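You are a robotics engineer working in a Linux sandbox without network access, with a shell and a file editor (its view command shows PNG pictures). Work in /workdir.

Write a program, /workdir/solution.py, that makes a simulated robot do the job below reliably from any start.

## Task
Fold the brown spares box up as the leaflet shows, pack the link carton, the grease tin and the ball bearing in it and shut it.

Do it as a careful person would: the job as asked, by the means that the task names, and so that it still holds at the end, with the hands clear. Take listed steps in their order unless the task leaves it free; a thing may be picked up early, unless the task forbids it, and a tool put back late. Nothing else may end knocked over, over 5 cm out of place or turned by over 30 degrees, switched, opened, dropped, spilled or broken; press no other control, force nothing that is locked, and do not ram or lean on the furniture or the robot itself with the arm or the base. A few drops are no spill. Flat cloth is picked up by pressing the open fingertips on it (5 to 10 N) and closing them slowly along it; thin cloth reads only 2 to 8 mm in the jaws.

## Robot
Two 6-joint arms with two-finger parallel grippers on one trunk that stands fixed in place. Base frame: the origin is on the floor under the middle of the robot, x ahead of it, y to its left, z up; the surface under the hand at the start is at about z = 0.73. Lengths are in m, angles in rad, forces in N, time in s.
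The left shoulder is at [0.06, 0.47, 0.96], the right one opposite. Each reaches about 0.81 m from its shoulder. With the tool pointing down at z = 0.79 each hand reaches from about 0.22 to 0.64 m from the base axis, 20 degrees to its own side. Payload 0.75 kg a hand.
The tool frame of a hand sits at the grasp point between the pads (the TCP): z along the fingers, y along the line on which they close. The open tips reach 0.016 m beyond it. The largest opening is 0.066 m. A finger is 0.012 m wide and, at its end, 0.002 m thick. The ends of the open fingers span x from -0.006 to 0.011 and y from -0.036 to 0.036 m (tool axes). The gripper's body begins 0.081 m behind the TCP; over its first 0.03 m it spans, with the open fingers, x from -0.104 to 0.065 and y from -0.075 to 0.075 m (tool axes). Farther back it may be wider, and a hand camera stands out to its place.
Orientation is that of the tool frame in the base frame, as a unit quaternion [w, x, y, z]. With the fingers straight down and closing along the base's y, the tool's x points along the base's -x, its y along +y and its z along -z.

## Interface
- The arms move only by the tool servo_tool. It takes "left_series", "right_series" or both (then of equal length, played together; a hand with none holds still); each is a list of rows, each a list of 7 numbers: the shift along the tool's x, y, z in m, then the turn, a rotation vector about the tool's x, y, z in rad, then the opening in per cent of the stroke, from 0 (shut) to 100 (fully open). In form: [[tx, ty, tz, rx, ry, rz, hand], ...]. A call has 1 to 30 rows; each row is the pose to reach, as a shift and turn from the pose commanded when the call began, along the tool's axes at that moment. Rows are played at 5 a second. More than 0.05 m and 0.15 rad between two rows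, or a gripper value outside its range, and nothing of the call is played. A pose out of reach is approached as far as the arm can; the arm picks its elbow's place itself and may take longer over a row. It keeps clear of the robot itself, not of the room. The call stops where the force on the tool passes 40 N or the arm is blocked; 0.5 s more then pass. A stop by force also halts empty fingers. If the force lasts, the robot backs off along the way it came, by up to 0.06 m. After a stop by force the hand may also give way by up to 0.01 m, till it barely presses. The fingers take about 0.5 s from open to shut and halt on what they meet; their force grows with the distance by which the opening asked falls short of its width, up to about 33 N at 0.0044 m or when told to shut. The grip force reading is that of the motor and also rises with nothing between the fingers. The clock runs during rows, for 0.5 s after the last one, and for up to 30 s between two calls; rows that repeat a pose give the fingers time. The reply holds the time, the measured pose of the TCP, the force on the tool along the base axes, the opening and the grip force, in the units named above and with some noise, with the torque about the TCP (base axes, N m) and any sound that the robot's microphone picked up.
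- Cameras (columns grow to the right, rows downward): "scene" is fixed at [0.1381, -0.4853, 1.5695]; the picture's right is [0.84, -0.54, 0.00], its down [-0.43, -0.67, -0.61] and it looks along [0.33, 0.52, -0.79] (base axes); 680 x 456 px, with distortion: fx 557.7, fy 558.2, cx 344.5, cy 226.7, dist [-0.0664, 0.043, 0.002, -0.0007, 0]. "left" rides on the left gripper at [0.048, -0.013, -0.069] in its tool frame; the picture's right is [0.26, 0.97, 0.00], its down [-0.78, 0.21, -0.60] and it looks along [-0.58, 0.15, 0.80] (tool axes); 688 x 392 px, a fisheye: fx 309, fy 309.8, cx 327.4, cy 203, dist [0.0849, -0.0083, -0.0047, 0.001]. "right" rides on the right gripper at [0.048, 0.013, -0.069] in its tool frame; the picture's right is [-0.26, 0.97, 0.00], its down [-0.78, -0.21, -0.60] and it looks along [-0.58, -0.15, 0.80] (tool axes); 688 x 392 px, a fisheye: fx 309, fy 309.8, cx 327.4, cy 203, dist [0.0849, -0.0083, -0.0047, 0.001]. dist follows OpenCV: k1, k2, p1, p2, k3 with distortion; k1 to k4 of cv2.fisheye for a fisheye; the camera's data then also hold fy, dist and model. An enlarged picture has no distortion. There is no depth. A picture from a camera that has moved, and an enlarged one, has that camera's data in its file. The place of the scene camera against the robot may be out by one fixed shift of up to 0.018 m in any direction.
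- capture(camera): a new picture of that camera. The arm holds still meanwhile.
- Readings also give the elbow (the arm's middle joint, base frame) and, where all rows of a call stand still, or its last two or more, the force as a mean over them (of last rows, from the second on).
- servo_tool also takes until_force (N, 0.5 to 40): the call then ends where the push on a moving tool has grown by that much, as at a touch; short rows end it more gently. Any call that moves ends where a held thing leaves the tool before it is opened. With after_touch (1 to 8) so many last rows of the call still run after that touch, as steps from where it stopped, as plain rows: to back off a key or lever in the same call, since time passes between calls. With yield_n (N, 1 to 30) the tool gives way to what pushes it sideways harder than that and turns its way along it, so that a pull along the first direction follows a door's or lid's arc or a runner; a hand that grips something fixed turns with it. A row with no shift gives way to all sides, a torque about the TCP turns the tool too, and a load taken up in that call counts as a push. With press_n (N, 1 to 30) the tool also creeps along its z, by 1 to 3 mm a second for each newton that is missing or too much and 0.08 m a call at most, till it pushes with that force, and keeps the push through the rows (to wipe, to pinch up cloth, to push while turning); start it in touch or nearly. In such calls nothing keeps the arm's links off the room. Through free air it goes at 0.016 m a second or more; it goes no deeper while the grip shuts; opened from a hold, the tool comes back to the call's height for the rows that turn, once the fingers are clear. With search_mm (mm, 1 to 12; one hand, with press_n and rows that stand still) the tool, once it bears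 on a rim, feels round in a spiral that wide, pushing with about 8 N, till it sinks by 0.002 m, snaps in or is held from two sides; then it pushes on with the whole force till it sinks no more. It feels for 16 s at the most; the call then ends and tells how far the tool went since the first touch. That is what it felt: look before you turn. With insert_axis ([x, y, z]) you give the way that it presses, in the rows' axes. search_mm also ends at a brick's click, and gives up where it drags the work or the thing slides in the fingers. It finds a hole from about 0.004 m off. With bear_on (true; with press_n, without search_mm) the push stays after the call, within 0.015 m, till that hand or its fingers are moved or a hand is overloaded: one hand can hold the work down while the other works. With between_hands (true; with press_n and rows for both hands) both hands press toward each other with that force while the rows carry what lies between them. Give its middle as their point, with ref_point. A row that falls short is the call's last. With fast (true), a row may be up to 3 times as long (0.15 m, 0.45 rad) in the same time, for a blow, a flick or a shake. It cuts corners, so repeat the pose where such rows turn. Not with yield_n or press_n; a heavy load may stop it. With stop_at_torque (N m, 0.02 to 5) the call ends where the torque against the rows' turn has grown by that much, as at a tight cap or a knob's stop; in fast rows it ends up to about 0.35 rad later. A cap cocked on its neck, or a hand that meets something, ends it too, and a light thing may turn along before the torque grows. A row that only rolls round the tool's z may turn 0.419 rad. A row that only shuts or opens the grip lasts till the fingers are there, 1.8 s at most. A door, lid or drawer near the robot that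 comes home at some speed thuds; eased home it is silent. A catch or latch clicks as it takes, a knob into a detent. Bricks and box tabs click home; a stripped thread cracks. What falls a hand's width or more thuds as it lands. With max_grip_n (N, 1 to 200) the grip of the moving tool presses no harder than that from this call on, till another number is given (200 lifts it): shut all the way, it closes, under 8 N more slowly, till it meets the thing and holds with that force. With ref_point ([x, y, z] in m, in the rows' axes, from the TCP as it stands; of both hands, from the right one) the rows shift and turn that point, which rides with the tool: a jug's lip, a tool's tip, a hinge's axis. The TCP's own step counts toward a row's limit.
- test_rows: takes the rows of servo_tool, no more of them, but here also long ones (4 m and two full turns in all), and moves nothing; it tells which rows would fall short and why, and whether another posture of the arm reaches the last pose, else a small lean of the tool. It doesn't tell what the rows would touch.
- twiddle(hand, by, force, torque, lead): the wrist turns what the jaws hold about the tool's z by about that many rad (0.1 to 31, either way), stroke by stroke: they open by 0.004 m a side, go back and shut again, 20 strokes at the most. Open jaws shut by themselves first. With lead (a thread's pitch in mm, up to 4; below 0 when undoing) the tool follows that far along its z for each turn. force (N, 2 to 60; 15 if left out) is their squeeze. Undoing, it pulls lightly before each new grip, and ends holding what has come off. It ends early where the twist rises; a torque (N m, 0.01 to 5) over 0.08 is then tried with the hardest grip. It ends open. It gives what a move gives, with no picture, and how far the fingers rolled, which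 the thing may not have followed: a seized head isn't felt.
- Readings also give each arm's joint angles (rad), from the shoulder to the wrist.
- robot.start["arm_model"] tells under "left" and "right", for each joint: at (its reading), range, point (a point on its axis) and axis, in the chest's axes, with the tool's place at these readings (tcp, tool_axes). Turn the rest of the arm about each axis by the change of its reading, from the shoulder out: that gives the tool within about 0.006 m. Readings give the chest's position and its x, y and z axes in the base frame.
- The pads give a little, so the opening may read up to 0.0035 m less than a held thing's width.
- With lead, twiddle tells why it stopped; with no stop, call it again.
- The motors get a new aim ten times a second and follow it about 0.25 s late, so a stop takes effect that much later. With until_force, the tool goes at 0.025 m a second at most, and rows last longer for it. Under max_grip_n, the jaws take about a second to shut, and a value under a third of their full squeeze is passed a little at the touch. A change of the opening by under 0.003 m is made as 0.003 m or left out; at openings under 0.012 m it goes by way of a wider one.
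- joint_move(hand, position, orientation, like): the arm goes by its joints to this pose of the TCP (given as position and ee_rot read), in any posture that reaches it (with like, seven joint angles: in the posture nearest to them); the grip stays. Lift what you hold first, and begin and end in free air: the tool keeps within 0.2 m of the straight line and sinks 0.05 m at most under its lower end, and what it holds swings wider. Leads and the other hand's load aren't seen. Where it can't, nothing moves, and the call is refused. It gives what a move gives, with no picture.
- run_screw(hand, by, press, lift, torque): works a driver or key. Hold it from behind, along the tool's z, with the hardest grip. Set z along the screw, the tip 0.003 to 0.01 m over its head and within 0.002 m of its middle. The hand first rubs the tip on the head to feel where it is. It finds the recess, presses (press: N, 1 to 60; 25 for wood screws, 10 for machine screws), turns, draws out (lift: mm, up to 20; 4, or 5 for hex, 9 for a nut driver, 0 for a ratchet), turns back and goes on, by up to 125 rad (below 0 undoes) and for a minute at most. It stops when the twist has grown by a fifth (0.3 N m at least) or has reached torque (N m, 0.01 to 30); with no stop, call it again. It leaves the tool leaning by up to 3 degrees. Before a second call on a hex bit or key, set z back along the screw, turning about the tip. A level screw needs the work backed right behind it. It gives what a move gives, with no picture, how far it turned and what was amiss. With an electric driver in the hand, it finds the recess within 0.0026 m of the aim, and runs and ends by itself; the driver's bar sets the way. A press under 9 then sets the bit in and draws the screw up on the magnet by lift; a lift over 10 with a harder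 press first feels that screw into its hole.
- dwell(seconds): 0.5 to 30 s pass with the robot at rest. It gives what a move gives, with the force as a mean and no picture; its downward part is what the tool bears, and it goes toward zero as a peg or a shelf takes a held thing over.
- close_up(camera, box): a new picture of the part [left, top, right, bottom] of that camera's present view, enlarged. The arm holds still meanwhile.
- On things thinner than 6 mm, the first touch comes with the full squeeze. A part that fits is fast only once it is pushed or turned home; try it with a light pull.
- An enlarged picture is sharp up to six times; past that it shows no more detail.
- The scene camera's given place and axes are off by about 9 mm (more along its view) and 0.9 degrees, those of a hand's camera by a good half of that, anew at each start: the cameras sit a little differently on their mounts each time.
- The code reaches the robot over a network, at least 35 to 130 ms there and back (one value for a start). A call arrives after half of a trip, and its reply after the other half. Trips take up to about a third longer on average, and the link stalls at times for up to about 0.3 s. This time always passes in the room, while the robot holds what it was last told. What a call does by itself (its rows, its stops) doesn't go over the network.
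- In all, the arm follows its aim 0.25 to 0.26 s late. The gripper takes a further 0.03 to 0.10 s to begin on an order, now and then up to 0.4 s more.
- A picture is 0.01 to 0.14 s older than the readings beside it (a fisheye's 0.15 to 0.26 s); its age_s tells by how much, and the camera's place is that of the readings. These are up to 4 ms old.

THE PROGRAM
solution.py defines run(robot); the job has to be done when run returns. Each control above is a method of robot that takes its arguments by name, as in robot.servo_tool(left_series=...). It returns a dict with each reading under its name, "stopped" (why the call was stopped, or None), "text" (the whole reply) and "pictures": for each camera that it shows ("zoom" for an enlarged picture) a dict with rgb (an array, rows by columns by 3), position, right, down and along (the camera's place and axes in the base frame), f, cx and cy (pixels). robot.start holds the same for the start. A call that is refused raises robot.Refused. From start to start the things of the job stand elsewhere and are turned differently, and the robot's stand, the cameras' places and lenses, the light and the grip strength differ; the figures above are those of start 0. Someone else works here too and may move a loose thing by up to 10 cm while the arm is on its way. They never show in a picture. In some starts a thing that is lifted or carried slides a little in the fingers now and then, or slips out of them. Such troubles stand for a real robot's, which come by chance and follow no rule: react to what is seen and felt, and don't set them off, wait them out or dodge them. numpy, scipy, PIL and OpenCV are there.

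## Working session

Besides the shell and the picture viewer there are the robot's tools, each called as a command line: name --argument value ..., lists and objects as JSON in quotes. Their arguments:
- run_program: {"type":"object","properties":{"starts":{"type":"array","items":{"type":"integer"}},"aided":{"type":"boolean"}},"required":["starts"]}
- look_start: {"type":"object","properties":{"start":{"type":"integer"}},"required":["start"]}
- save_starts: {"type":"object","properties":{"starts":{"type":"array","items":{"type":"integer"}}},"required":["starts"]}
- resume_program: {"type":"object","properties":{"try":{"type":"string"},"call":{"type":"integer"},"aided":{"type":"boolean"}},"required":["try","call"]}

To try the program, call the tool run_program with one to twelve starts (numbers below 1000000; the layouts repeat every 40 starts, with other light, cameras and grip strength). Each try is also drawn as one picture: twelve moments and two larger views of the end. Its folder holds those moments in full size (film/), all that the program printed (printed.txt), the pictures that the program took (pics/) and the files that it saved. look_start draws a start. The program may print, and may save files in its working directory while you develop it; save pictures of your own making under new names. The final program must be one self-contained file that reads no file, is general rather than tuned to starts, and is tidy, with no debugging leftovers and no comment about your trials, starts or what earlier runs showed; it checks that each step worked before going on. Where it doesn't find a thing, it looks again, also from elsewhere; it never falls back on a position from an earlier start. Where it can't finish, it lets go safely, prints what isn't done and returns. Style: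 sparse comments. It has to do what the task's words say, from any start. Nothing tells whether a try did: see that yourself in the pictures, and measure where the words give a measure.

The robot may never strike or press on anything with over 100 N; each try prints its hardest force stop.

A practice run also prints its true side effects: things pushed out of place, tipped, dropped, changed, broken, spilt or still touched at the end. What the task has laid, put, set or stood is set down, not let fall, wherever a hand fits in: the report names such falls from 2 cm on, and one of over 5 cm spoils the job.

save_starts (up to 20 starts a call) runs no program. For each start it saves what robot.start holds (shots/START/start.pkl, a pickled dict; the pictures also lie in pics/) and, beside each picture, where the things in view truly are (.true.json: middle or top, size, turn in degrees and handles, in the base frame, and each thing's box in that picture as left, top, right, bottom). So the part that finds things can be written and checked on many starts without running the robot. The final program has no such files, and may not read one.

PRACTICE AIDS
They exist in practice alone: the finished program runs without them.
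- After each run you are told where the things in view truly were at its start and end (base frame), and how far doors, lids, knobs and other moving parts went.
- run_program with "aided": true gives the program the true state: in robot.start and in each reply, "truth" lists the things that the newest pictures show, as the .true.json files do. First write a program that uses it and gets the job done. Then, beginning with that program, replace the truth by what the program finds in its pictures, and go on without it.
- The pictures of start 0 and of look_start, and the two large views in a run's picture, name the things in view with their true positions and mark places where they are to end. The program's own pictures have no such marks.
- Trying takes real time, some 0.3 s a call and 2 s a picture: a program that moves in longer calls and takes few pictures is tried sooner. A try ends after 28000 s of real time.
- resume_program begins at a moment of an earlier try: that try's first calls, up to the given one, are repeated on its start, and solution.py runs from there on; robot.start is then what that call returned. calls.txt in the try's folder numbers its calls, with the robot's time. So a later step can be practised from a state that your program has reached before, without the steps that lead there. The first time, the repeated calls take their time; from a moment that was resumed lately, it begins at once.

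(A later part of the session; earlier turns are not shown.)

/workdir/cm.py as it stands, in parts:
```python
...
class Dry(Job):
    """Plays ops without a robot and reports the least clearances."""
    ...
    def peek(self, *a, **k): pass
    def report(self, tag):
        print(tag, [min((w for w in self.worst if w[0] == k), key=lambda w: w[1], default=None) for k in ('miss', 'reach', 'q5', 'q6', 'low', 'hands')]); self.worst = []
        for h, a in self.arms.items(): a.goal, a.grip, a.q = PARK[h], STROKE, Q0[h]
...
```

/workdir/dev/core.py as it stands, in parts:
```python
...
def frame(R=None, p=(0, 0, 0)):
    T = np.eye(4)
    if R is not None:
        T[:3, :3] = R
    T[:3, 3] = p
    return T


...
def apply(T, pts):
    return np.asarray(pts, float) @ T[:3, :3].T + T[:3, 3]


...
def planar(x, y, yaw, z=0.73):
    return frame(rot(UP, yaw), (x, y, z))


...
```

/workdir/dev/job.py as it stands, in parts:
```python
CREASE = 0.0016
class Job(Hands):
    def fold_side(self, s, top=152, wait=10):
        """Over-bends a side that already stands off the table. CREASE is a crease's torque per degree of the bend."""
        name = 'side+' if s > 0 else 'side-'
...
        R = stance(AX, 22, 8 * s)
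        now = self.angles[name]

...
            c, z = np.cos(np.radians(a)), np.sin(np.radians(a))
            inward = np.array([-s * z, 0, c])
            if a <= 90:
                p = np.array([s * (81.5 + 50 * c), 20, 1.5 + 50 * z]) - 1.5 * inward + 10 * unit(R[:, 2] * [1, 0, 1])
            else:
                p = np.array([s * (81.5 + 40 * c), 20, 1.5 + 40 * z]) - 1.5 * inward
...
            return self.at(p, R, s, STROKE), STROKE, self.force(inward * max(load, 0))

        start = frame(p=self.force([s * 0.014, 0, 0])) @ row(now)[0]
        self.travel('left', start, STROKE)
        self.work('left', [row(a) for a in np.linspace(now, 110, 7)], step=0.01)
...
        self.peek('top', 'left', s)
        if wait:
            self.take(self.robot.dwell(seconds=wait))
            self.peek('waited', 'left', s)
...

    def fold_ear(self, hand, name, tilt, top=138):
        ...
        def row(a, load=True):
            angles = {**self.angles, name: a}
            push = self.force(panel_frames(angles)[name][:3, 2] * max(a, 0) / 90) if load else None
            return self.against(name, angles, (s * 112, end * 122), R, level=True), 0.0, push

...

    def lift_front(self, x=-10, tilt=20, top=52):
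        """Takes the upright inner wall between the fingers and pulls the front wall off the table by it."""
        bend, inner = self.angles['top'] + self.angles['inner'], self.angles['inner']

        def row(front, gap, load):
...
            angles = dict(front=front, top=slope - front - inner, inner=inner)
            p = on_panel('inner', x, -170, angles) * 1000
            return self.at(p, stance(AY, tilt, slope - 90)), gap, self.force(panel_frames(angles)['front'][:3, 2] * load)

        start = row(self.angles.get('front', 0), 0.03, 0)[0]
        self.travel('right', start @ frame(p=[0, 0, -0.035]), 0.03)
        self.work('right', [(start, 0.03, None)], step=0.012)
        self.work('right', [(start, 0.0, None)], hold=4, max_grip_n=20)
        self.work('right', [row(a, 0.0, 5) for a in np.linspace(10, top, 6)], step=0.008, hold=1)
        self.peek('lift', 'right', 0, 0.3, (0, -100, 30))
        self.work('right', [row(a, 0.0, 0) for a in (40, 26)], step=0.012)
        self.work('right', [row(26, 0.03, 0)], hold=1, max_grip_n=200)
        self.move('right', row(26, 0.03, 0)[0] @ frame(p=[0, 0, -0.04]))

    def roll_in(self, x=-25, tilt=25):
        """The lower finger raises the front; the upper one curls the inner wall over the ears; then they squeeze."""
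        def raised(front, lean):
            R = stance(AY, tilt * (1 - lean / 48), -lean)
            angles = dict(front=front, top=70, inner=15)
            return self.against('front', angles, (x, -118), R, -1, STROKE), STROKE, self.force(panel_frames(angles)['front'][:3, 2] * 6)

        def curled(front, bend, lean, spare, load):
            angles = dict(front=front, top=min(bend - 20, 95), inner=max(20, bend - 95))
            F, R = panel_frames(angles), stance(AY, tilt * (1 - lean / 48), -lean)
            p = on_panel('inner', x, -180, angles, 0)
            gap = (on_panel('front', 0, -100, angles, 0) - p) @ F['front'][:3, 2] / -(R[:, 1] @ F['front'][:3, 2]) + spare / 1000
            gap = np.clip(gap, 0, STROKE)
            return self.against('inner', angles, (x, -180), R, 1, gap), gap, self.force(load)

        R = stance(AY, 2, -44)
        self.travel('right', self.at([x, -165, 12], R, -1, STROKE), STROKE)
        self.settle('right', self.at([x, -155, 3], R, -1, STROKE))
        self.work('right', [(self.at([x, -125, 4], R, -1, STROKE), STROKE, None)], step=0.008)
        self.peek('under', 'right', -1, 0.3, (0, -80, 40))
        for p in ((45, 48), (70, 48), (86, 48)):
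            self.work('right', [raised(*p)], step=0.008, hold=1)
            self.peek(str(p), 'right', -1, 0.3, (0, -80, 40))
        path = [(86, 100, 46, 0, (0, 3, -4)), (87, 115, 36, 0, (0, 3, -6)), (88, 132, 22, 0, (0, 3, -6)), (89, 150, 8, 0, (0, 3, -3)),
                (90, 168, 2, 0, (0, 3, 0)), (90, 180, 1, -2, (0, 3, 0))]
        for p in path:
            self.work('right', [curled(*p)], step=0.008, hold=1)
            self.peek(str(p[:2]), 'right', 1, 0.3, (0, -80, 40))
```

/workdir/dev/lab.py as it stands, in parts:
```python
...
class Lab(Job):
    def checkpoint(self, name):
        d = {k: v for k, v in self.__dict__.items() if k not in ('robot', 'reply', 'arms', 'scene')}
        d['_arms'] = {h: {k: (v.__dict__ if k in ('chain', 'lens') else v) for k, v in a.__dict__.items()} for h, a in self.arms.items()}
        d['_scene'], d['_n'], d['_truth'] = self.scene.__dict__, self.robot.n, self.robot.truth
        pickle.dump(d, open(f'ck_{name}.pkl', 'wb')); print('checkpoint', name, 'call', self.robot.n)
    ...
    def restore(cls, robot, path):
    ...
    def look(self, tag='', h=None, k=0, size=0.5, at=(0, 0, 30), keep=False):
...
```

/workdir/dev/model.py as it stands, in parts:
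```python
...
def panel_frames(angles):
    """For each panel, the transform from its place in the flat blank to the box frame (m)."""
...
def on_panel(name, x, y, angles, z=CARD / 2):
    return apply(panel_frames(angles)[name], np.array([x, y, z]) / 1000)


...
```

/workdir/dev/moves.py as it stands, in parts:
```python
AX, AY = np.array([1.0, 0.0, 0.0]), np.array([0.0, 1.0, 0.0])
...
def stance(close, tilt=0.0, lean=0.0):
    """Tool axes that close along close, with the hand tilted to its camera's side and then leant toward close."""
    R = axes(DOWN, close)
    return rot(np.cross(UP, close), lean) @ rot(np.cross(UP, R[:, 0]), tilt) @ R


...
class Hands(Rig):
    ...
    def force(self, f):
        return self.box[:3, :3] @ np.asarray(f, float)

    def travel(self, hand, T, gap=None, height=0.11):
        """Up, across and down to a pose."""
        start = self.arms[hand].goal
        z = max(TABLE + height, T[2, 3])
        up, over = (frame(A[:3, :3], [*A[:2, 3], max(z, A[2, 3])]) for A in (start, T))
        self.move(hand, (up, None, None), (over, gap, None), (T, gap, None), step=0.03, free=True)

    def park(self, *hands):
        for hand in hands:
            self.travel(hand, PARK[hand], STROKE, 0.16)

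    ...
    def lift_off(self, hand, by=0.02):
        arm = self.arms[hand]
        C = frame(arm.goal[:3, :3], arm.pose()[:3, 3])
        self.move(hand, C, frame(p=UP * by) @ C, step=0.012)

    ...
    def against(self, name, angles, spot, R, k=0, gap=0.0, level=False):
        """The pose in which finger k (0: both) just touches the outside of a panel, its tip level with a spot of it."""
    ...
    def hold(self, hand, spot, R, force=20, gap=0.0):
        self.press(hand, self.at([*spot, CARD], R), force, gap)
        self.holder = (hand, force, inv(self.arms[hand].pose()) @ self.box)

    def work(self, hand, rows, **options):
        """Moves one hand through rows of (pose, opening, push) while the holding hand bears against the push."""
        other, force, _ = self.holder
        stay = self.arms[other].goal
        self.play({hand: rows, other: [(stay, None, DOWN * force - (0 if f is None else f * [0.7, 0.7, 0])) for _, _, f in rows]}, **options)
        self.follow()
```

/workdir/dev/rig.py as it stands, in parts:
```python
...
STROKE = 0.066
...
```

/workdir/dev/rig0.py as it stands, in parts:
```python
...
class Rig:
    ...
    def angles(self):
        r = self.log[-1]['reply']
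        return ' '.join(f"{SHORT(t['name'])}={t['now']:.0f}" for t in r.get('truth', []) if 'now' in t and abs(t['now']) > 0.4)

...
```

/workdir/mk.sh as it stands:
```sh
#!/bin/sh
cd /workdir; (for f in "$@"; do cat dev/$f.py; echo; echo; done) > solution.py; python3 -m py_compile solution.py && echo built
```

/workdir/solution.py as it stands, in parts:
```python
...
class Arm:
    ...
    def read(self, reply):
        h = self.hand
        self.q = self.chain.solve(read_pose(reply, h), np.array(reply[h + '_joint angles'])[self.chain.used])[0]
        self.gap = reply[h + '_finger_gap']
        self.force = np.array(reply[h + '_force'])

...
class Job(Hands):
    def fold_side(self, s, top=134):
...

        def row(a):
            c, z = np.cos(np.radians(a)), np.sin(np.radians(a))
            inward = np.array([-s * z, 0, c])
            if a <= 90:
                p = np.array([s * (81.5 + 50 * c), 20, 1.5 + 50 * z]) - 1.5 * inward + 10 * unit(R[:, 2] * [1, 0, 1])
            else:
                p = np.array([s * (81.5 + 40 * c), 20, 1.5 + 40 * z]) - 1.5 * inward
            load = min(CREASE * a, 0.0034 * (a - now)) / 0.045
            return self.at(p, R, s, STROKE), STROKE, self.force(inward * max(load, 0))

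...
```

```bash
cd /workdir && python3 - <<'E'
s=open('dev/job.py').read()
if 'wait=10' not in s: print('not patched')
s=s.replace("load = min(CREASE * a, 0.0034 * (a - now)) / 0.045\n","load = min(CREASE * a, 0.0034 * (a - now)) / 0.045 + extra * np.clip(a - 135, 0, 14)\n")
s=s.replace("        def row(a):\n            c, z","        def row(a, extra=0.7):\n            c, z")
s=s.replace("[row(a) for a in (135, 115, 95)]","[row(a, 0) for a in (135, 115, 95)]")
open('dev/job.py','w').write(s)
E
sed -n 1,32p dev/job.py; grep -n "def run" -A14 runs/033_start12/solution.py 2>/dev/null | tail -16; ls runs/033_start12
```

```text
CREASE = 0.0016


class Job(Hands):
    def fold_side(self, s, top=152, wait=10):
        """Over-bends a side that already stands off the table. CREASE is a crease's torque per degree of the bend."""
        name = 'side+' if s > 0 else 'side-'
        self.hold('right', (-22 * s, -50), stance(-AX, 42), gap=STROKE)
        R = stance(AX, 22, 8 * s)
        now = self.angles[name]

        def row(a, extra=0.7):
            c, z = np.cos(np.radians(a)), np.sin(np.radians(a))
            inward = np.array([-s * z, 0, c])
            if a <= 90:
                p = np.array([s * (81.5 + 50 * c), 20, 1.5 + 50 * z]) - 1.5 * inward + 10 * unit(R[:, 2] * [1, 0, 1])
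            else:
                p = np.array([s * (81.5 + 40 * c), 20, 1.5 + 40 * z]) - 1.5 * inward
            load = min(CREASE * a, 0.0034 * (a - now)) / 0.045 + extra * np.clip(a - 135, 0, 14)
            return self.at(p, R, s, STROKE), STROKE, self.force(inward * max(load, 0))

        start = frame(p=self.force([s * 0.014, 0, 0])) @ row(now)[0]
        self.travel('left', start, STROKE)
        self.work('left', [row(a) for a in np.linspace(now, 110, 7)], step=0.01)
        self.work('left', [row(a) for a in np.linspace(120, top, 4)], step=0.008, hold=1)
        self.peek('top', 'left', s)
        if wait:
            self.take(self.robot.dwell(seconds=wait))
            self.peek('waited', 'left', s)
        self.work('left', [row(a, 0) for a in (135, 115, 95)] + [(row(70)[0], STROKE, None)], step=0.014)

    def fold_ear(self, hand, name, tilt, top=138):
943:def run(robot):
944-    g = Lab.restore(robot, '/workdir/runs/032_start12/ck_sides.pkl')
945-    g.hold('right', (0, -56), stance(-AX, 43), 15)
946-    for n in ('bear-', 'bear+'): g.fold_ear('left', n, 0)
947-    g.park('left'); g.lift_off('right'); g.look('back ears'); g.park('right')
948-    g.checkpoint('back')
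949-    g.hold('left', (0, 28), stance(AX, 35), 15)
950-    for n in ('fear-', 'fear+'): g.fold_ear('right', n, 20)
951-    g.park('right'); g.lift_off('left'); g.look('front ears'); g.park('left')
952-    g.checkpoint('ears')
953-
954-
calls.txt
ck_back.pkl
ck_ears.pkl
film
film.png
pics
printed.txt
solution.py
```

```bash
cd /workdir && cat > dev/e17.py <<'E'
def run(robot):
    g = Lab.restore(robot, '/workdir/runs/031_start12/ck_pried.pkl')
    for s, top in ((-1, 150), (1, 162)):
        g.fold_side(s, top, 8); g.lift_off('left', 0.06); g.lift_off('right'); g.look('side')
    g.checkpoint('sides')
    g.hold('right', (0, -56), stance(-AX, 43), 15)
    for n in ('bear-', 'bear+'): g.fold_ear('left', n, 0)
    g.park('left'); g.lift_off('right'); g.look('back ears'); g.park('right')
    g.checkpoint('back')
    g.hold('left', (0, 28), stance(AX, 35), 15)
    for n in ('fear-', 'fear+'): g.fold_ear('right', n, 20)
    g.park('right'); g.lift_off('left'); g.look('front ears'); g.park('left')
    g.checkpoint('ears')
E
./mk.sh core model vision kin rig calib moves job lab e17 && cat > t3.py <<'E'
from cm import *
A={'side+':26,'side-':26,'inner':11,'top':4}
d=Dry(planar(0.39,0.171,0),A)
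for s in (-1,1): d.fold_side(s,162,0); d.report('side')
d.angles.update({'side+':85,'side-':85,'bear+':-40,'bear-':-40,'fear+':-40,'fear-':-40})
d.hold('right', (0, -56), stance(-AX, 43), 15)
for n in ('bear-', 'bear+'): d.fold_ear('left', n, 0)
d.report('back')
d.hold('left', (0, 28), stance(AX, 35), 15)
for n in ('fear-', 'fear+'): d.fold_ear('right', n, 20)
d.report('front')
E
python3 t3.py
```

```text
built
side [('miss', -0.0, 'right'), ('reach', -0.574, 'right'), ('q5', 0.18, 'left'), ('q6', -2.05, 'left'), ('low', 20, 'cam', 'right'), ('hands', 9, 'dummy', 'dummy', array([ 22., -50.,   1.]))]
side [('miss', -0.0, 'right'), ('reach', -0.548, 'right'), ('q5', 0.51, 'right'), ('q6', -1.49, 'left'), ('low', 20, 'cam', 'right'), ('hands', 10, 'dummy', 'dummy', array([-22., -50.,   1.]))]
back [('miss', -0.0, 'right'), ('reach', -0.554, 'right'), ('q5', 0.53, 'right'), ('q6', -1.28, 'right'), ('low', 19, 'cam', 'right'), ('hands', 23, 'dummy', 'dummy', array([ -0., -56.,   1.]))]
front [('miss', -0.092, 'right'), ('reach', -0.607, 'right'), ('q5', 0.29, 'right'), ('q6', -2.23, 'left'), ('low', 32, 'cam', 'left'), ('hands', 24, 'dummy', 'dummy', array([-52., -60.,  32.]))]
```

resume_program --try "031_start12" --call 117 --aided true

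```text
start 12: the program crashed; ended at 302 s after 58 calls; force stops 0; side effects: spares box is still touched; picture: runs/040_start12/film.png
truly, at the start (base frame, m): brown spares box middle [0.421, 0.032, 0.731], turned -1.0 degrees; link carton middle [0.562, -0.223, 0.739], turned -148.0 degrees; brown spares box inside top [0.421, 0.034, 0.733], turned -1.0 degrees; grease tin middle [0.316, -0.218, 0.739], turned 109.0 degrees; ball bearing middle [0.461, -0.201, 0.739], turned -28.0 degrees; brown spares box left side middle [0.314, 0.034, 0.731], turned to 0.0 degrees (shut 90.0, open 0.0); brown spares box left back ear middle [0.316, 0.145, 0.731], turned to 0.0 degrees (shut 90.0, open 0.0); brown spares box back wall middle [0.423, 0.144, 0.731], turned to -0.0 degrees (shut 90.0, open 0.0); wheel fork middle [0.404, -0.439, 0.751], turned -88.0 degrees; brown spares box left front ear middle [0.312, -0.078, 0.731], turned to -0.0 degrees (shut 90.0, open 0.0); brown spares box left lid wing middle [0.329, 0.255, 0.731], turned to 0.0 degrees (shut 90.0, open 0.0); brown spares box inner wall middle [0.417, -0.136, 0.731], turned to 0.0 degrees (shut 90.0, open 0.0); brown spares box front wall middle [0.418, -0.08, 0.731], turned to -0.0 degrees (shut 90.0, open 0.0); brown spares box lid middle [0.425, 0.25, 0.731], turned to 0.0 degrees (shut 90.0, open 0.0); wheel fork middle [0.274, -0.437, 0.751], turned -92.0 degrees; wheel fork middle [0.404, -0.509, 0.751], turned -93.0 degrees
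truly, at the end (base frame, m): brown spares box middle [0.41, 0.169, 0.731], turned -13.0 degrees; link carton middle [0.562, -0.223, 0.739], turned -148.0 degrees; brown spares box inside top [0.411, 0.17, 0.733], turned -13.0 degrees; grease tin middle [0.316, -0.218, 0.739], turned 109.0 degrees; ball bearing middle [0.461, -0.201, 0.739], turned -28.0 degrees; brown spares box left front ear middle [0.337, 0.093, 0.758], turned to 75.6 degrees (shut 90.0, open 0.0); brown spares box front wall middle [0.385, 0.06, 0.731], turned to -0.0 degrees (shut 90.0, open 0.0); brown spares box wall top middle [0.379, 0.032, 0.732], turned to 3.6 degrees (shut 90.0, open 0.0); brown spares box inner wall middle [0.373, 0.006, 0.738], turned to 11.4 degrees (shut 90.0, open 0.0); brown spares box back wall middle [0.435, 0.278, 0.731], turned to 0.0 degrees (shut 90.0, open 0.0); brown spares box right side middle [0.491, 0.15, 0.757], turned to 87.8 degrees (shut 90.0, open 0.0); brown spares box left side middle [0.329, 0.187, 0.757], turned to 86.7 degrees (shut 90.0, open 0.0); brown spares box left back ear middle [0.356, 0.295, 0.757], turned to 3.7 degrees (shut 90.0, open 0.0); brown spares box right back ear middle [0.532, 0.247, 0.756], turned to -42.6 degrees (shut 90.0, open 0.0); brown spares box right front ear middle [0.487, 0.044, 0.756], turned to -42.2 degrees (shut 90.0, open 0.0); brown spares box lid middle [0.459, 0.382, 0.731], turned to -0.0 degrees (shut 90.0, open 0.0)
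truly, parts that move: brown spares box left side turns from 90 (shut) to 0 (open) degrees: 0 at the start, 0 to 156 on the way, 86.7 at the end; brown spares box left back ear turns from 90 (shut) to 0 (open) degrees: 0 at the start, -62.8 to 3.8 on the way, 3.7 at the end; brown spares box back wall turns from 90 (shut) to 0 (open) degrees: -0 at the start, -0 to 0.1 on the way, 0 at the end; brown spares box left front ear turns from 90 (shut) to 0 (open) degrees: -0 at the start, -62.8 to 148 on the way, 75.6 at the end; brown spares box left lid wing turns from 90 (shut) to 0 (open) degrees: 0 at the start, 0 to 0.1 on the way, 0.1 at the end; brown spares box inner wall turns from 90 (shut) to 0 (open) degrees: 0 at the start, 0 to 11.4 on the way, 11.4 at the end; brown spares box front wall turns from 90 (shut) to 0 (open) degrees: -0 at the start, -0 to 1.1 on the way, -0 at the end; brown spares box lid turns from 90 (shut) to 0 (open) degrees: 0 at the start, -0.1 to 0 on the way, -0 at the end
,0.1
   159l 42.6,62.3,30.0 / 42.6,62.3,30.0 g0.0/23 F-2,2,0 d1,-2,0 r0.2,-0.1,0.0
top tip [43.  62.2 30. ] F [-2.   2.   0.5] gap 0 | bear+=-43 bear-=4 fear+=-42 fear-=-34 inner=11 side+=88 side-=92 top=4 ??? | off [12.  0.] -11 
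   161l 61.2,117.3,31.3 / 61.2,117.3,31.3 g0.0/23 F-3,1,0 d1,0,-2 r0.1,0.1,-0.1
back ears  | bear+=-43 bear-=4 fear+=-42 fear-=-34 inner=11 side+=88 side-=92 top=4 ???? | off [12. -1.] -11 
checkpoint back call 166
   169l 0.9,27.7,9.6 / 0.9,27.7,9.6 g0.0/26 F-1,1,2 d1,-1,-0 r-0.1,-0.0,0.3
   170l 2.7,26.7,4.3 / 2.7,26.7,4.3 g0.0/26 F-4,2,9 d2,-2,3 r-0.3,-0.3,0.2
   171l 3.3,26.4,4.2 / 3.3,26.4,4.2 g0.0/26 F0,1,21 d1,-0,-0 r-0.1,-0.3,0.0
   173l 3.4,26.5,4.0 / 3.4,26.5,4.0 g0.0/26 F-2,2,21 d1,-0,-0 r0.2,-0.3,-0.2
top tip [-52.2 -61.   26.8] F [-1.5 -6.7  1.4] gap 0 | bear+=-43 bear-=4 fear+=-42 fear-=148 inner=11 side+=88 side-=91 top=4 ??? | off [ 2. -2.] 0 
   175l 3.3,26.4,4.1 / 3.3,26.4,4.1 g0.0/26 F2,0,23 d1,-0,-0 r0.1,-0.3,-0.0
Traceback (most recent call last):
  File "solution.py", line 1032, in run
    for n in ('fear-', 'fear+'): g.fold_ear('right', n, 20)
                                 ~~~~~~~~~~^^^^^^^^^^^^^^^^
  File "solution.py", line 875, in fold_ear
    self.travel(hand, frame(p=self.force(out * 0.013)) @ row(now)[0], 0.0)
    ~~~~~~~~~~~^^^^^^^^^^^^^^^^^^^^^^^^^^^^^^^^^^^^^^^^^^^^^^^^^^^^^^^^^^^
  File "solution.py", line 735, in travel
    self.move(hand, (up, None, None), (over, gap, None), (T, gap, None), step=0.03, free=True)
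    ~~~~~~~~~^^^^^^^^^^^^^^^^^^^^^^^^^^^^^^^^^^^^^^^^^^^^^^^^^^^^^^^^^^^^^^^^^^^^^^^^^^^^^^^^^
  File "solution.py", line 543, in move
    self.play({hand: [g if isinstance(g, tuple) else (g, gap, push) for g in goals]}, **options)
    ~~~~~~~~~^^^^^^^^^^^^^^^^^^^^^^^^^^^^^^^^^^^^^^^^^^^^^^^^^^^^^^^^^^^^^^^^^^^^^^^^^^^^^^^^^^^
  File "solution.py", line 1010, in play
    try: super().play(paths, **kw)
         ~~~~~~~~~~~~^^^^^^^^^^^^^
  File "solution.py", line 522, in play
    orders = {h: self.arms[h].orders(rows[h][1:]) for h in paths}
                 ~~~~~~~~~~~~~~~~~~~^^^^^^^^^^^^^
  File "solution.py", line 474, in orders
    raise Trouble(f'the {self.hand} hand cannot reach {T[:3, 3].round(3)}')
<run_path>.Trouble: the right hand cannot reach [0.532 0.056 0.776]
```

```bash
cd /workdir && cut -c1-200 runs/040_start12/printed.txt | head -60; python3 mont.py 040 0:9 3 600
```

```text
   125l -70.6,17.4,39.0 / -5.4,17.0,47.9 g65.9/1 F-8,2,2 d-2,-3,-1 r0.3,-0.1,0.2
   126l -48.8,18.0,22.6 / 16.6,18.6,31.1 g65.9/2 F-13,4,20 d-1,-2,-0 r0.4,-0.3,-0.7
top tip [-48.7  18.4  22.6] F [-12.6   3.5  19.5] gap 66 | bear-=-36 fear-=-36 inner=11 side+=26 side-=150 top=4 ??? | off [-1. -0.] 0 
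waited tip [-46.7  18.3  18.9] F [-8.2 -2.4  6.4] gap 66 | bear-=-63 fear-=-63 inner=11 side+=26 side-=156 top=4 ??? | off [-1. -0.] -1 
   130l -99.0,19.8,34.2 / -34.0,20.1,42.7 g65.5/0 F3,-2,-1 d-0,-0,-4 r0.4,0.4,-0.4
   131l -98.8,19.2,90.3 / -33.9,18.9,98.9 g65.5/0 F-0,1,-2 d-0,-1,-4 r0.5,0.2,-0.2
side  | bear-=-34 fear-=-34 inner=11 side+=26 side-=92 top=4 ??? | off [0. 0.] 0 
   139l 6.3,24.7,39.0 / 71.5,25.5,29.1 g65.9/2 F10,-2,-4 d3,5,-10 r0.3,0.5,-0.9
   140l -8.8,23.1,28.4 / 56.5,24.1,21.1 g65.7/1 F7,0,24 d12,3,5 r-1.8,-0.5,-0.2
top tip [55.3 25.  21.1] F [ 7.1  0.4 24.2] gap 66 | bear+=-28 bear-=-34 fear+=-28 fear-=-34 inner=11 side+=147 side-=92 top=4 ??? | off [1. 2.] 1 
waited tip [51.4 25.1 14.8] F [11.2 -1.3 14.8] gap 66 | bear+=-76 bear-=-34 fear+=-76 fear-=-34 inner=11 side+=160 side-=92 top=4 ??? | off [0. 2.] 1 
   144l 34.1,20.4,45.6 / 98.9,20.2,36.3 g65.5/0 F-3,2,2 d1,0,-2 r0.2,0.3,0.1
   145l 32.2,21.6,97.0 / 96.9,21.1,86.8 g65.5/0 F0,1,-2 d-2,1,-9 r1.0,0.4,0.0
side  | bear-=-34 fear+=-42 fear-=-34 inner=11 side+=95 side-=92 top=4 ???? | off [-0.  2.] 1 
checkpoint sides call 147
   155l -48.1,59.6,31.1 / -48.1,59.6,31.1 g0.0/23 F-3,3,2 d-2,-3,-0 r0.3,0.2,0.1
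top tip [-56.6  62.3  31.1] F [-2.7  2.7  1.7] gap 0 | bear+=-42 fear+=-42 fear-=-34 inner=11 side+=94 side-=115 top=4 ??? | off [10. -0.] -8 
   157l -49.4,113.3,13.2 / -49.4,113.3,13.2 g0.0/23 F0,-1,1 d-2,-3,-4 r-0.0,0.4,0.1
   159l 42.6,62.3,30.0 / 42.6,62.3,30.0 g0.0/23 F-2,2,0 d1,-2,0 r0.2,-0.1,0.0
top tip [43.  62.2 30. ] F [-2.   2.   0.5] gap 0 | bear+=-43 bear-=4 fear+=-42 fear-=-34 inner=11 side+=88 side-=92 top=4 ??? | off [12.  0.] -11 
   161l 61.2,117.3,31.3 / 61.2,117.3,31.3 g0.0/23 F-3,1,0 d1,0,-2 r0.1,0.1,-0.1
back ears  | bear+=-43 bear-=4 fear+=-42 fear-=-34 inner=11 side+=88 side-=92 top=4 ???? | off [12. -1.] -11 
checkpoint back call 166
   169l 0.9,27.7,9.6 / 0.9,27.7,9.6 g0.0/26 F-1,1,2 d1,-1,-0 r-0.1,-0.0,0.3
   170l 2.7,26.7,4.3 / 2.7,26.7,4.3 g0.0/26 F-4,2,9 d2,-2,3 r-0.3,-0.3,0.2
   171l 3.3,26.4,4.2 / 3.3,26.4,4.2 g0.0/26 F0,1,21 d1,-0,-0 r-0.1,-0.3,0.0
   173l 3.4,26.5,4.0 / 3.4,26.5,4.0 g0.0/26 F-2,2,21 d1,-0,-0 r0.2,-0.3,-0.2
top tip [-52.2 -61.   26.8] F [-1.5 -6.7  1.4] gap 0 | bear+=-43 bear-=4 fear+=-42 fear-=148 inner=11 side+=88 side-=91 top=4 ??? | off [ 2. -2.] 0 
   175l 3.3,26.4,4.1 / 3.3,26.4,4.1 g0.0/26 F2,0,23 d1,-0,-0 r0.1,-0.3,-0.0
Traceback (most recent call last):
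  File "solution.py", line 1032, in run
    for n in ('fear-', 'fear+'): g.fold_ear('right', n, 20)
                                 ~~~~~~~~~~^^^^^^^^^^^^^^^^
  File "solution.py", line 875, in fold_ear
    self.travel(hand, frame(p=self.force(out * 0.013)) @ row(now)[0], 0.0)
    ~~~~~~~~~~~^^^^^^^^^^^^^^^^^^^^^^^^^^^^^^^^^^^^^^^^^^^^^^^^^^^^^^^^^^^
  File "solution.py", line 735, in travel
    self.move(hand, (up, None, None), (over, gap, None), (T, gap, None), step=0.03, free=True)
    ~~~~~~~~~^^^^^^^^^^^^^^^^^^^^^^^^^^^^^^^^^^^^^^^^^^^^^^^^^^^^^^^^^^^^^^^^^^^^^^^^^^^^^^^^^
  File "solution.py", line 543, in move
    self.play({hand: [g if isinstance(g, tuple) else (g, gap, push) for g in goals]}, **options)
    ~~~~~~~~~^^^^^^^^^^^^^^^^^^^^^^^^^^^^^^^^^^^^^^^^^^^^^^^^^^^^^^^^^^^^^^^^^^^^^^^^^^^^^^^^^^^
  File "solution.py", line 1010, in play
    try: super().play(paths, **kw)
         ~~~~~~~~~~~~^^^^^^^^^^^^^
  File "solution.py", line 522, in play
    orders = {h: self.arms[h].orders(rows[h][1:]) for h in paths}
                 ~~~~~~~~~~~~~~~~~~~^^^^^^^^^^^^^
  File "solution.py", line 474, in orders
    raise Trouble(f'the {self.hand} hand cannot reach {T[:3, 3].round(3)}')
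<run_path>.Trouble: the right hand cannot reach [0.532 0.056 0.776]
```

View /workdir/pics/m.png

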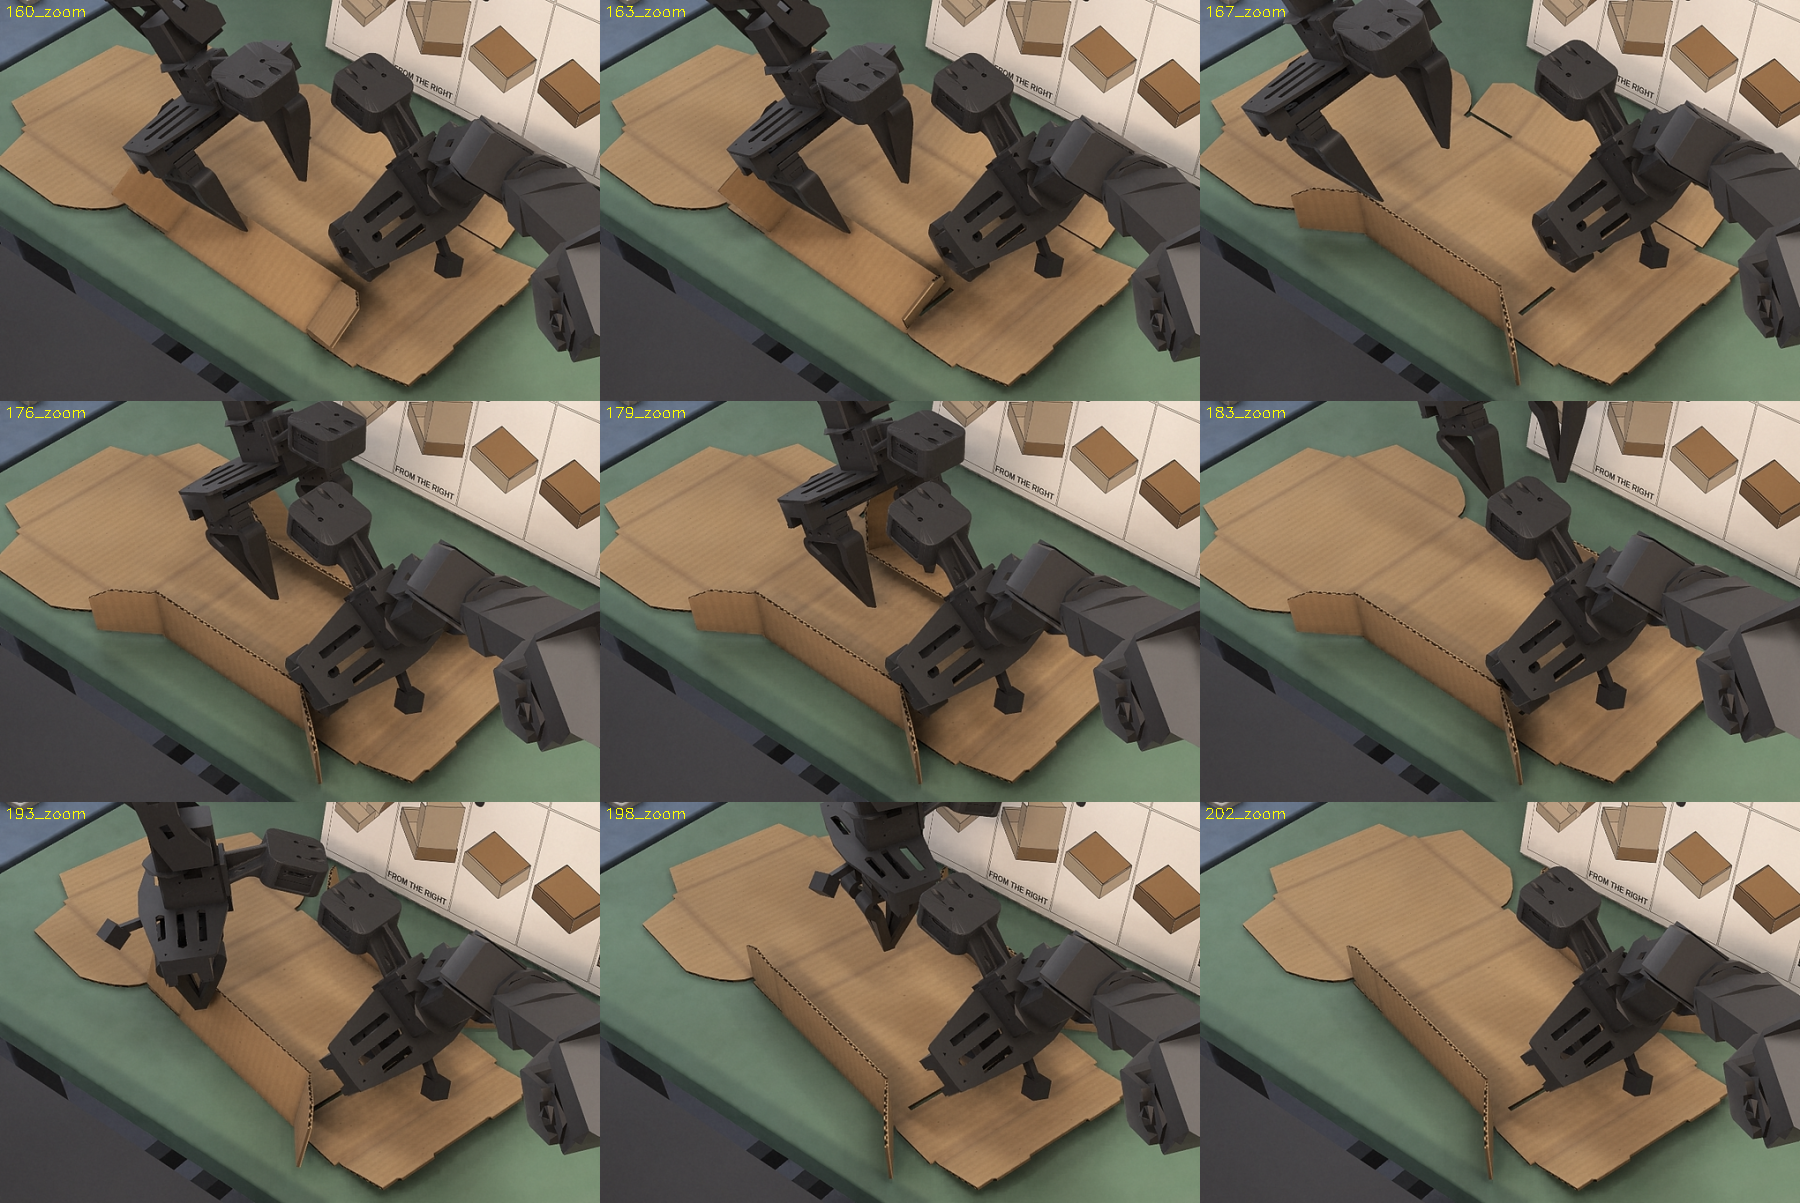

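```bash
cd /workdir
python3 - <<'E'
s=open('dev/job.py').read()
i=s.index("    def roll_in(")
s=s[:i]+'''    def roll_in(self, x=-25, tilt=25):
        """The upper finger leans the inner wall over, the lower one stands the front up behind it; then they squeeze."""
        def row(front, slope, lean, spare, load):
            bend = slope - front
            angles = dict(front=front, top=min(0.8 * bend, 92), inner=max(0.2 * bend, bend - 92))
            F, R = panel_frames(angles), stance(AY, tilt * (1 - lean / 48), -lean)
            tip = on_panel('inner', x, -178, angles, 0)
            wall = (apply(F['front'], [[x / 1000, y, 0] for y in np.linspace(-0.138, -0.09, 49)]) - tip) @ R
            gap = np.clip(-wall[wall[:, 2] < max(wall[0, 2] + 1e-4, 0), 1].min() + spare / 1000, 0, STROKE)
            return self.against('inner', angles, (x, -178), R, 1, gap), gap, self.force(load)

        front, bend = self.angles['front'], self.angles['top'] + self.angles['inner']
        first = row(front, front + bend, 48, 30, (0, 0, 0))
        self.travel('right', frame(p=self.force([0, -0.012, 0])) @ first[0], first[1])
        self.work('right', [first, row(front + 10, 122, 48, 25, (0, 2, -1)), row(50, 140, 48, 15, (0, 2, -2)), row(54, 154, 48, 8, (0, 2, -3))], step=0.01)
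        path = [(56, 157, 48, 0, (0, 3, -2)), (72, 159, 48, 0, (0, 4, -1)), (87, 163, 48, 0, (0, 5, 0)), (88, 178, 46, 0, (0, 4, -2)), (88, 195, 40, 0, (0, 4, -5)),
                (89, 215, 26, 0, (0, 3, -6)), (89, 238, 10, 0, (0, 3, -3)), (90, 258, 2, 0, (0, 3, 0)), (90, 270, 1, -2, (0, 3, 0))]
        for p in path:
            self.work('right', [row(*p)], step=0.008, hold=1)
            self.peek(str(p[:2]), 'right', 1, 0.3, (0, -80, 40))
'''
s=s.replace("tilt=20, top=52):","tilt=20, top=76):").replace("slope = bend + front * (92 - bend) / top","slope = bend + front * (98 - bend) / top")
s=s.replace("for a in (40, 26)], step=0.012)","for a in (60, 38)], step=0.012)").replace("row(26, 0.03, 0)","row(38, 0.04, 0)")
open('dev/job.py','w').write(s)
E
cat > dev/e17.py <<'E'
def run(robot):
    g = Lab.restore(robot, '/workdir/runs/037_start12/ck_slid.pkl'); g.mute = ('bear',)
    g.angles['front'] = 0
    g.lift_off('left'); g.hold('left', (8, 20), stance(AX, 42), 25)
    g.lift_front()
    g.look('lifted', at=(0, -60, 30), size=0.35)
    g.checkpoint('lifted')
    g.roll_in()
    g.checkpoint('rolled')
E
./mk.sh core model vision kin rig calib moves job lab e17 && cat > t3.py <<'E'
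from cm import *
A={'side+':63,'side-':63,'fear+':70,'fear-':70,'bear+':70,'bear-':70,'inner':15,'top':52,'front':0}
for y,h in ((0.095,20),):
  d=Dry(planar(0.385,y,0),A)
  d.hold('left', (8, h), stance(AX, 42), 18)
  d.lift_front(); d.report('lift')
  d.hold('left', (8, h), stance(AX, 42), 18)
  d.angles.update(front=32,top=46,inner=12)
  d.peek=lambda tag,*a: print(tag, d.tip('right',-1).round(), d.tip('right',1).round(), round(d.arms['right'].gap*1000))
  d.roll_in(); d.report('roll')
E
python3 t3.py
```

```text
built
lift [('miss', -0.0, 'left'), ('reach', -0.557, 'right'), ('q5', 0.21, 'right'), ('q6', -2.25, 'left'), ('low', 20, 'cam', 'left'), ('hands', 24, 'dummy', 'bar', array([-10., -96.,  83.]))]
(56, 157) [ -25. -108.   30.] [-25. -78.  63.] 44
(72, 159) [-25. -98.  31.] [-25. -65.  67.] 49
(87, 163) [-25. -89.  24.] [-25. -51.  67.] 57
(88, 178) [-25. -88.  15.] [-25. -47.  57.] 59
(88, 195) [-25. -88.  11.] [-25. -48.  45.] 53
(89, 215) [-25. -88.  14.] [-25. -51.  32.] 41
(89, 238) [-25. -88.  17.] [-25. -60.  22.] 28
(90, 258) [-25. -88.  15.] [-25. -71.  16.] 17
(90, 270) [-25. -86.  14.] [-25. -78.  15.] 8
roll [('miss', -0.0, 'left'), ('reach', -0.525, 'right'), ('q5', 0.34, 'right'), ('q6', -2.25, 'left'), ('low', 20, 'cam', 'left'), ('hands', 38, 'dummy', 'bar', array([-25., -79.,  16.]))]
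```

```bash
cd /workdir && python3 - <<'E'
s=open('dev/job.py').read()
s=s.replace("(88, 178, 46, 0, (0, 4, -2)), (88, 195, 40, 0, (0, 4, -5)),","(88, 178, 38, 0, (0, 4, -2)), (88, 195, 27, 0, (0, 4, -5)),").replace("(89, 215, 26, 0, (0, 3, -6)), (89, 238, 10,","(89, 215, 14, 0, (0, 3, -6)), (89, 238, 4,").replace("(87, 163, 48,","(87, 163, 46,")
open('dev/job.py','w').write(s)
E
./mk.sh core model vision kin rig calib moves job lab e17 && python3 t3.py
```

```text
built
lift [('miss', -0.0, 'left'), ('reach', -0.557, 'right'), ('q5', 0.21, 'right'), ('q6', -2.25, 'left'), ('low', 20, 'cam', 'left'), ('hands', 24, 'dummy', 'bar', array([-10., -96.,  83.]))]
(56, 157) [ -25. -108.   30.] [-25. -78.  63.] 44
(72, 159) [-25. -98.  31.] [-25. -65.  67.] 49
(87, 163) [-25. -89.  27.] [-25. -51.  67.] 55
(88, 178) [-25. -89.  24.] [-25. -47.  57.] 52
(88, 195) [-25. -89.  24.] [-25. -48.  45.] 46
(89, 215) [-25. -88.  23.] [-25. -51.  32.] 38
(89, 238) [-25. -88.  20.] [-25. -60.  21.] 27
(90, 258) [-25. -88.  15.] [-25. -71.  16.] 17
(90, 270) [-25. -86.  14.] [-25. -78.  15.] 8
roll [('miss', -0.0, 'left'), ('reach', -0.525, 'right'), ('q5', 0.36, 'right'), ('q6', -2.25, 'left'), ('low', 20, 'cam', 'left'), ('hands', 34, 'dummy', 'bar', array([-25., -74.,  21.]))]
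```

resume_program --try "037_start12" --call 229 --aided true

```text
start 12: the program ran to its end; ended at 419 s after 35 calls; force stops 0; side effects: spares box is still touched; spares box inner is still touched; picture: runs/041_start12/film.png
truly, at the start (base frame, m): brown spares box middle [0.421, 0.032, 0.731], turned -1.0 degrees; link carton middle [0.562, -0.223, 0.739], turned -148.0 degrees; brown spares box inside top [0.421, 0.034, 0.733], turned -1.0 degrees; grease tin middle [0.316, -0.218, 0.739], turned 109.0 degrees; ball bearing middle [0.461, -0.201, 0.739], turned -28.0 degrees; brown spares box left side middle [0.314, 0.034, 0.731], turned to 0.0 degrees (shut 90.0, open 0.0); brown spares box left back ear middle [0.316, 0.145, 0.731], turned to 0.0 degrees (shut 90.0, open 0.0); brown spares box back wall middle [0.423, 0.144, 0.731], turned to -0.0 degrees (shut 90.0, open 0.0); wheel fork middle [0.404, -0.439, 0.751], turned -88.0 degrees; brown spares box left front ear middle [0.312, -0.078, 0.731], turned to -0.0 degrees (shut 90.0, open 0.0); brown spares box left lid wing middle [0.329, 0.255, 0.731], turned to 0.0 degrees (shut 90.0, open 0.0); brown spares box inner wall middle [0.417, -0.136, 0.731], turned to 0.0 degrees (shut 90.0, open 0.0); brown spares box front wall middle [0.418, -0.08, 0.731], turned to -0.0 degrees (shut 90.0, open 0.0); brown spares box lid middle [0.425, 0.25, 0.731], turned to 0.0 degrees (shut 90.0, open 0.0); wheel fork middle [0.274, -0.437, 0.751], turned -92.0 degrees; wheel fork middle [0.404, -0.509, 0.751], turned -93.0 degrees
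truly, at the end (base frame, m): brown spares box middle [0.38, 0.095, 0.731], turned -3.0 degrees; link carton middle [0.562, -0.223, 0.739], turned -148.0 degrees; grease tin middle [0.316, -0.218, 0.739], turned 109.0 degrees; ball bearing middle [0.461, -0.201, 0.739], turned -28.0 degrees; brown spares box inner wall middle [0.378, 0.046, 0.786], turned to 14.0 degrees (shut 90.0, open 0.0); brown spares box wall top middle [0.376, 0.018, 0.782], turned to 62.4 degrees (shut 90.0, open 0.0); brown spares box front wall middle [0.376, 0.012, 0.756], turned to 97.7 degrees (shut 90.0, open 0.0); brown spares box left front ear middle [0.308, 0.038, 0.76], turned to 140.9 degrees (shut 90.0, open 0.0); brown spares box right back ear middle [0.444, 0.183, 0.762], turned to 74.1 degrees (shut 90.0, open 0.0); brown spares box right side middle [0.467, 0.091, 0.756], turned to 78.0 degrees (shut 90.0, open 0.0); brown spares box back wall middle [0.385, 0.206, 0.731], turned to 0.0 degrees (shut 90.0, open 0.0); brown spares box left back ear middle [0.324, 0.188, 0.762], turned to 74.1 degrees (shut 90.0, open 0.0); brown spares box left side middle [0.293, 0.099, 0.756], turned to 77.5 degrees (shut 90.0, open 0.0); brown spares box lid middle [0.39, 0.313, 0.732], turned to -0.0 degrees (shut 90.0, open 0.0); brown spares box right lid wing middle [0.487, 0.312, 0.732], turned to 0.0 degrees (shut 90.0, open 0.0); brown spares box left lid wing middle [0.294, 0.32, 0.732], turned to 0.0 degrees (shut 90.0, open 0.0)
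truly, parts that move: brown spares box left side turns from 90 (shut) to 0 (open) degrees: 0 at the start, 0 to 77.5 on the way, 77.5 at the end; brown spares box left back ear turns from 90 (shut) to 0 (open) degrees: 0 at the start, 0 to 74.1 on the way, 74.1 at the end; brown spares box back wall turns from 90 (shut) to 0 (open) degrees: -0 at the start, -0 to -0 on the way, 0 at the end; brown spares box left front ear turns from 90 (shut) to 0 (open) degrees: -0 at the start, -0 to 140.9 on the way, 140.9 at the end; brown spares box left lid wing turns from 90 (shut) to 0 (open) degrees: 0 at the start, 0 to 0 on the way, 0 at the end; brown spares box inner wall turns from 90 (shut) to 0 (open) degrees: 0 at the start, 0 to 22.5 on the way, 14 at the end; brown spares box front wall turns from 90 (shut) to 0 (open) degrees: -0 at the start, -0 to 98.9 on the way, 97.7 at the end; brown spares box lid turns from 90 (shut) to 0 (open) degrees: 0 at the start, 0 to 0 on the way, -0 at the end
lift tip [-10.5 -96.7  81.7] F [-1.6 -8.6 -1. ] gap 2 | fear+=80 fear-=80 front=71 inner=4 side+=64 side-=63 top=25 ??? | off [ 1. -2.] 0 
lifted  | fear+=66 fear-=76 front=28 inner=10 side+=64 side-=63 top=46 ??? | off [ 1. -2.] 0 
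checkpoint lifted call 244
(56, 157) tip [-23.3 -77.2  64.1] F [-2.  -5.5  5.1] gap 44 | fear+=101 fear-=102 front=65 inner=18 side+=66 side-=65 top=73 ??? | off [ 1. -2.] 0 
(72, 159) tip [-23.1 -64.   67. ] F [-2.4 -5.7  3.8] gap 50 | fear+=107 fear-=108 front=71 inner=18 side+=67 side-=66 top=70 ??? | off [ 1. -2.] 0 
(87, 163) tip [-23.3 -49.4  69.8] F [-3.  -8.3  4.8] gap 56 | fear+=115 fear-=116 front=89 inner=16 side+=68 side-=66 top=54 ??? | off [ 1. -2.] 0 
(88, 178) tip [-22.5 -42.1  61.7] F [-1.5 -5.7  6.9] gap 54 | fear+=131 fear-=133 front=98 inner=17 side+=74 side-=72 top=52 ??? | off [ 1. -2.] 0 
(88, 195) tip [-21.4 -42.7  59.7] F [ -5.8 -14.   17.6] gap 46 | fear+=135 fear-=136 front=99 inner=20 side+=75 side-=74 top=52 ??? | off [ 1. -1.] 0 
(89, 215) tip [-21.2 -42.6  58.9] F [-10.2 -20.6  29.1] gap 40 | fear+=136 fear-=137 front=99 inner=22 side+=76 side-=75 top=51 ??? | off [ 1. -1.] 0 
(89, 238) tip [-20.5 -45.3  58.4] F [ -6.1 -13.4  27.3] gap 27 | fear+=139 fear-=140 front=99 inner=15 side+=77 side-=76 top=58 ??? | off [ 1. -2.] 0 
(90, 258) tip [-20.4 -47.1  57.8] F [-4.  -5.9 23.7] gap 18 | fear+=140 fear-=140 front=98 inner=13 side+=77 side-=77 top=61 ??? | off [ 1. -1.] 0 
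(90, 270) tip [-20.2 -51.9  57.1] F [ 2.   1.  23.2] gap 9 | fear+=140 fear-=141 front=98 inner=14 side+=78 side-=78 top=62 ??? | off [ 1. -1.] 0 
checkpoint rolled call 264
```

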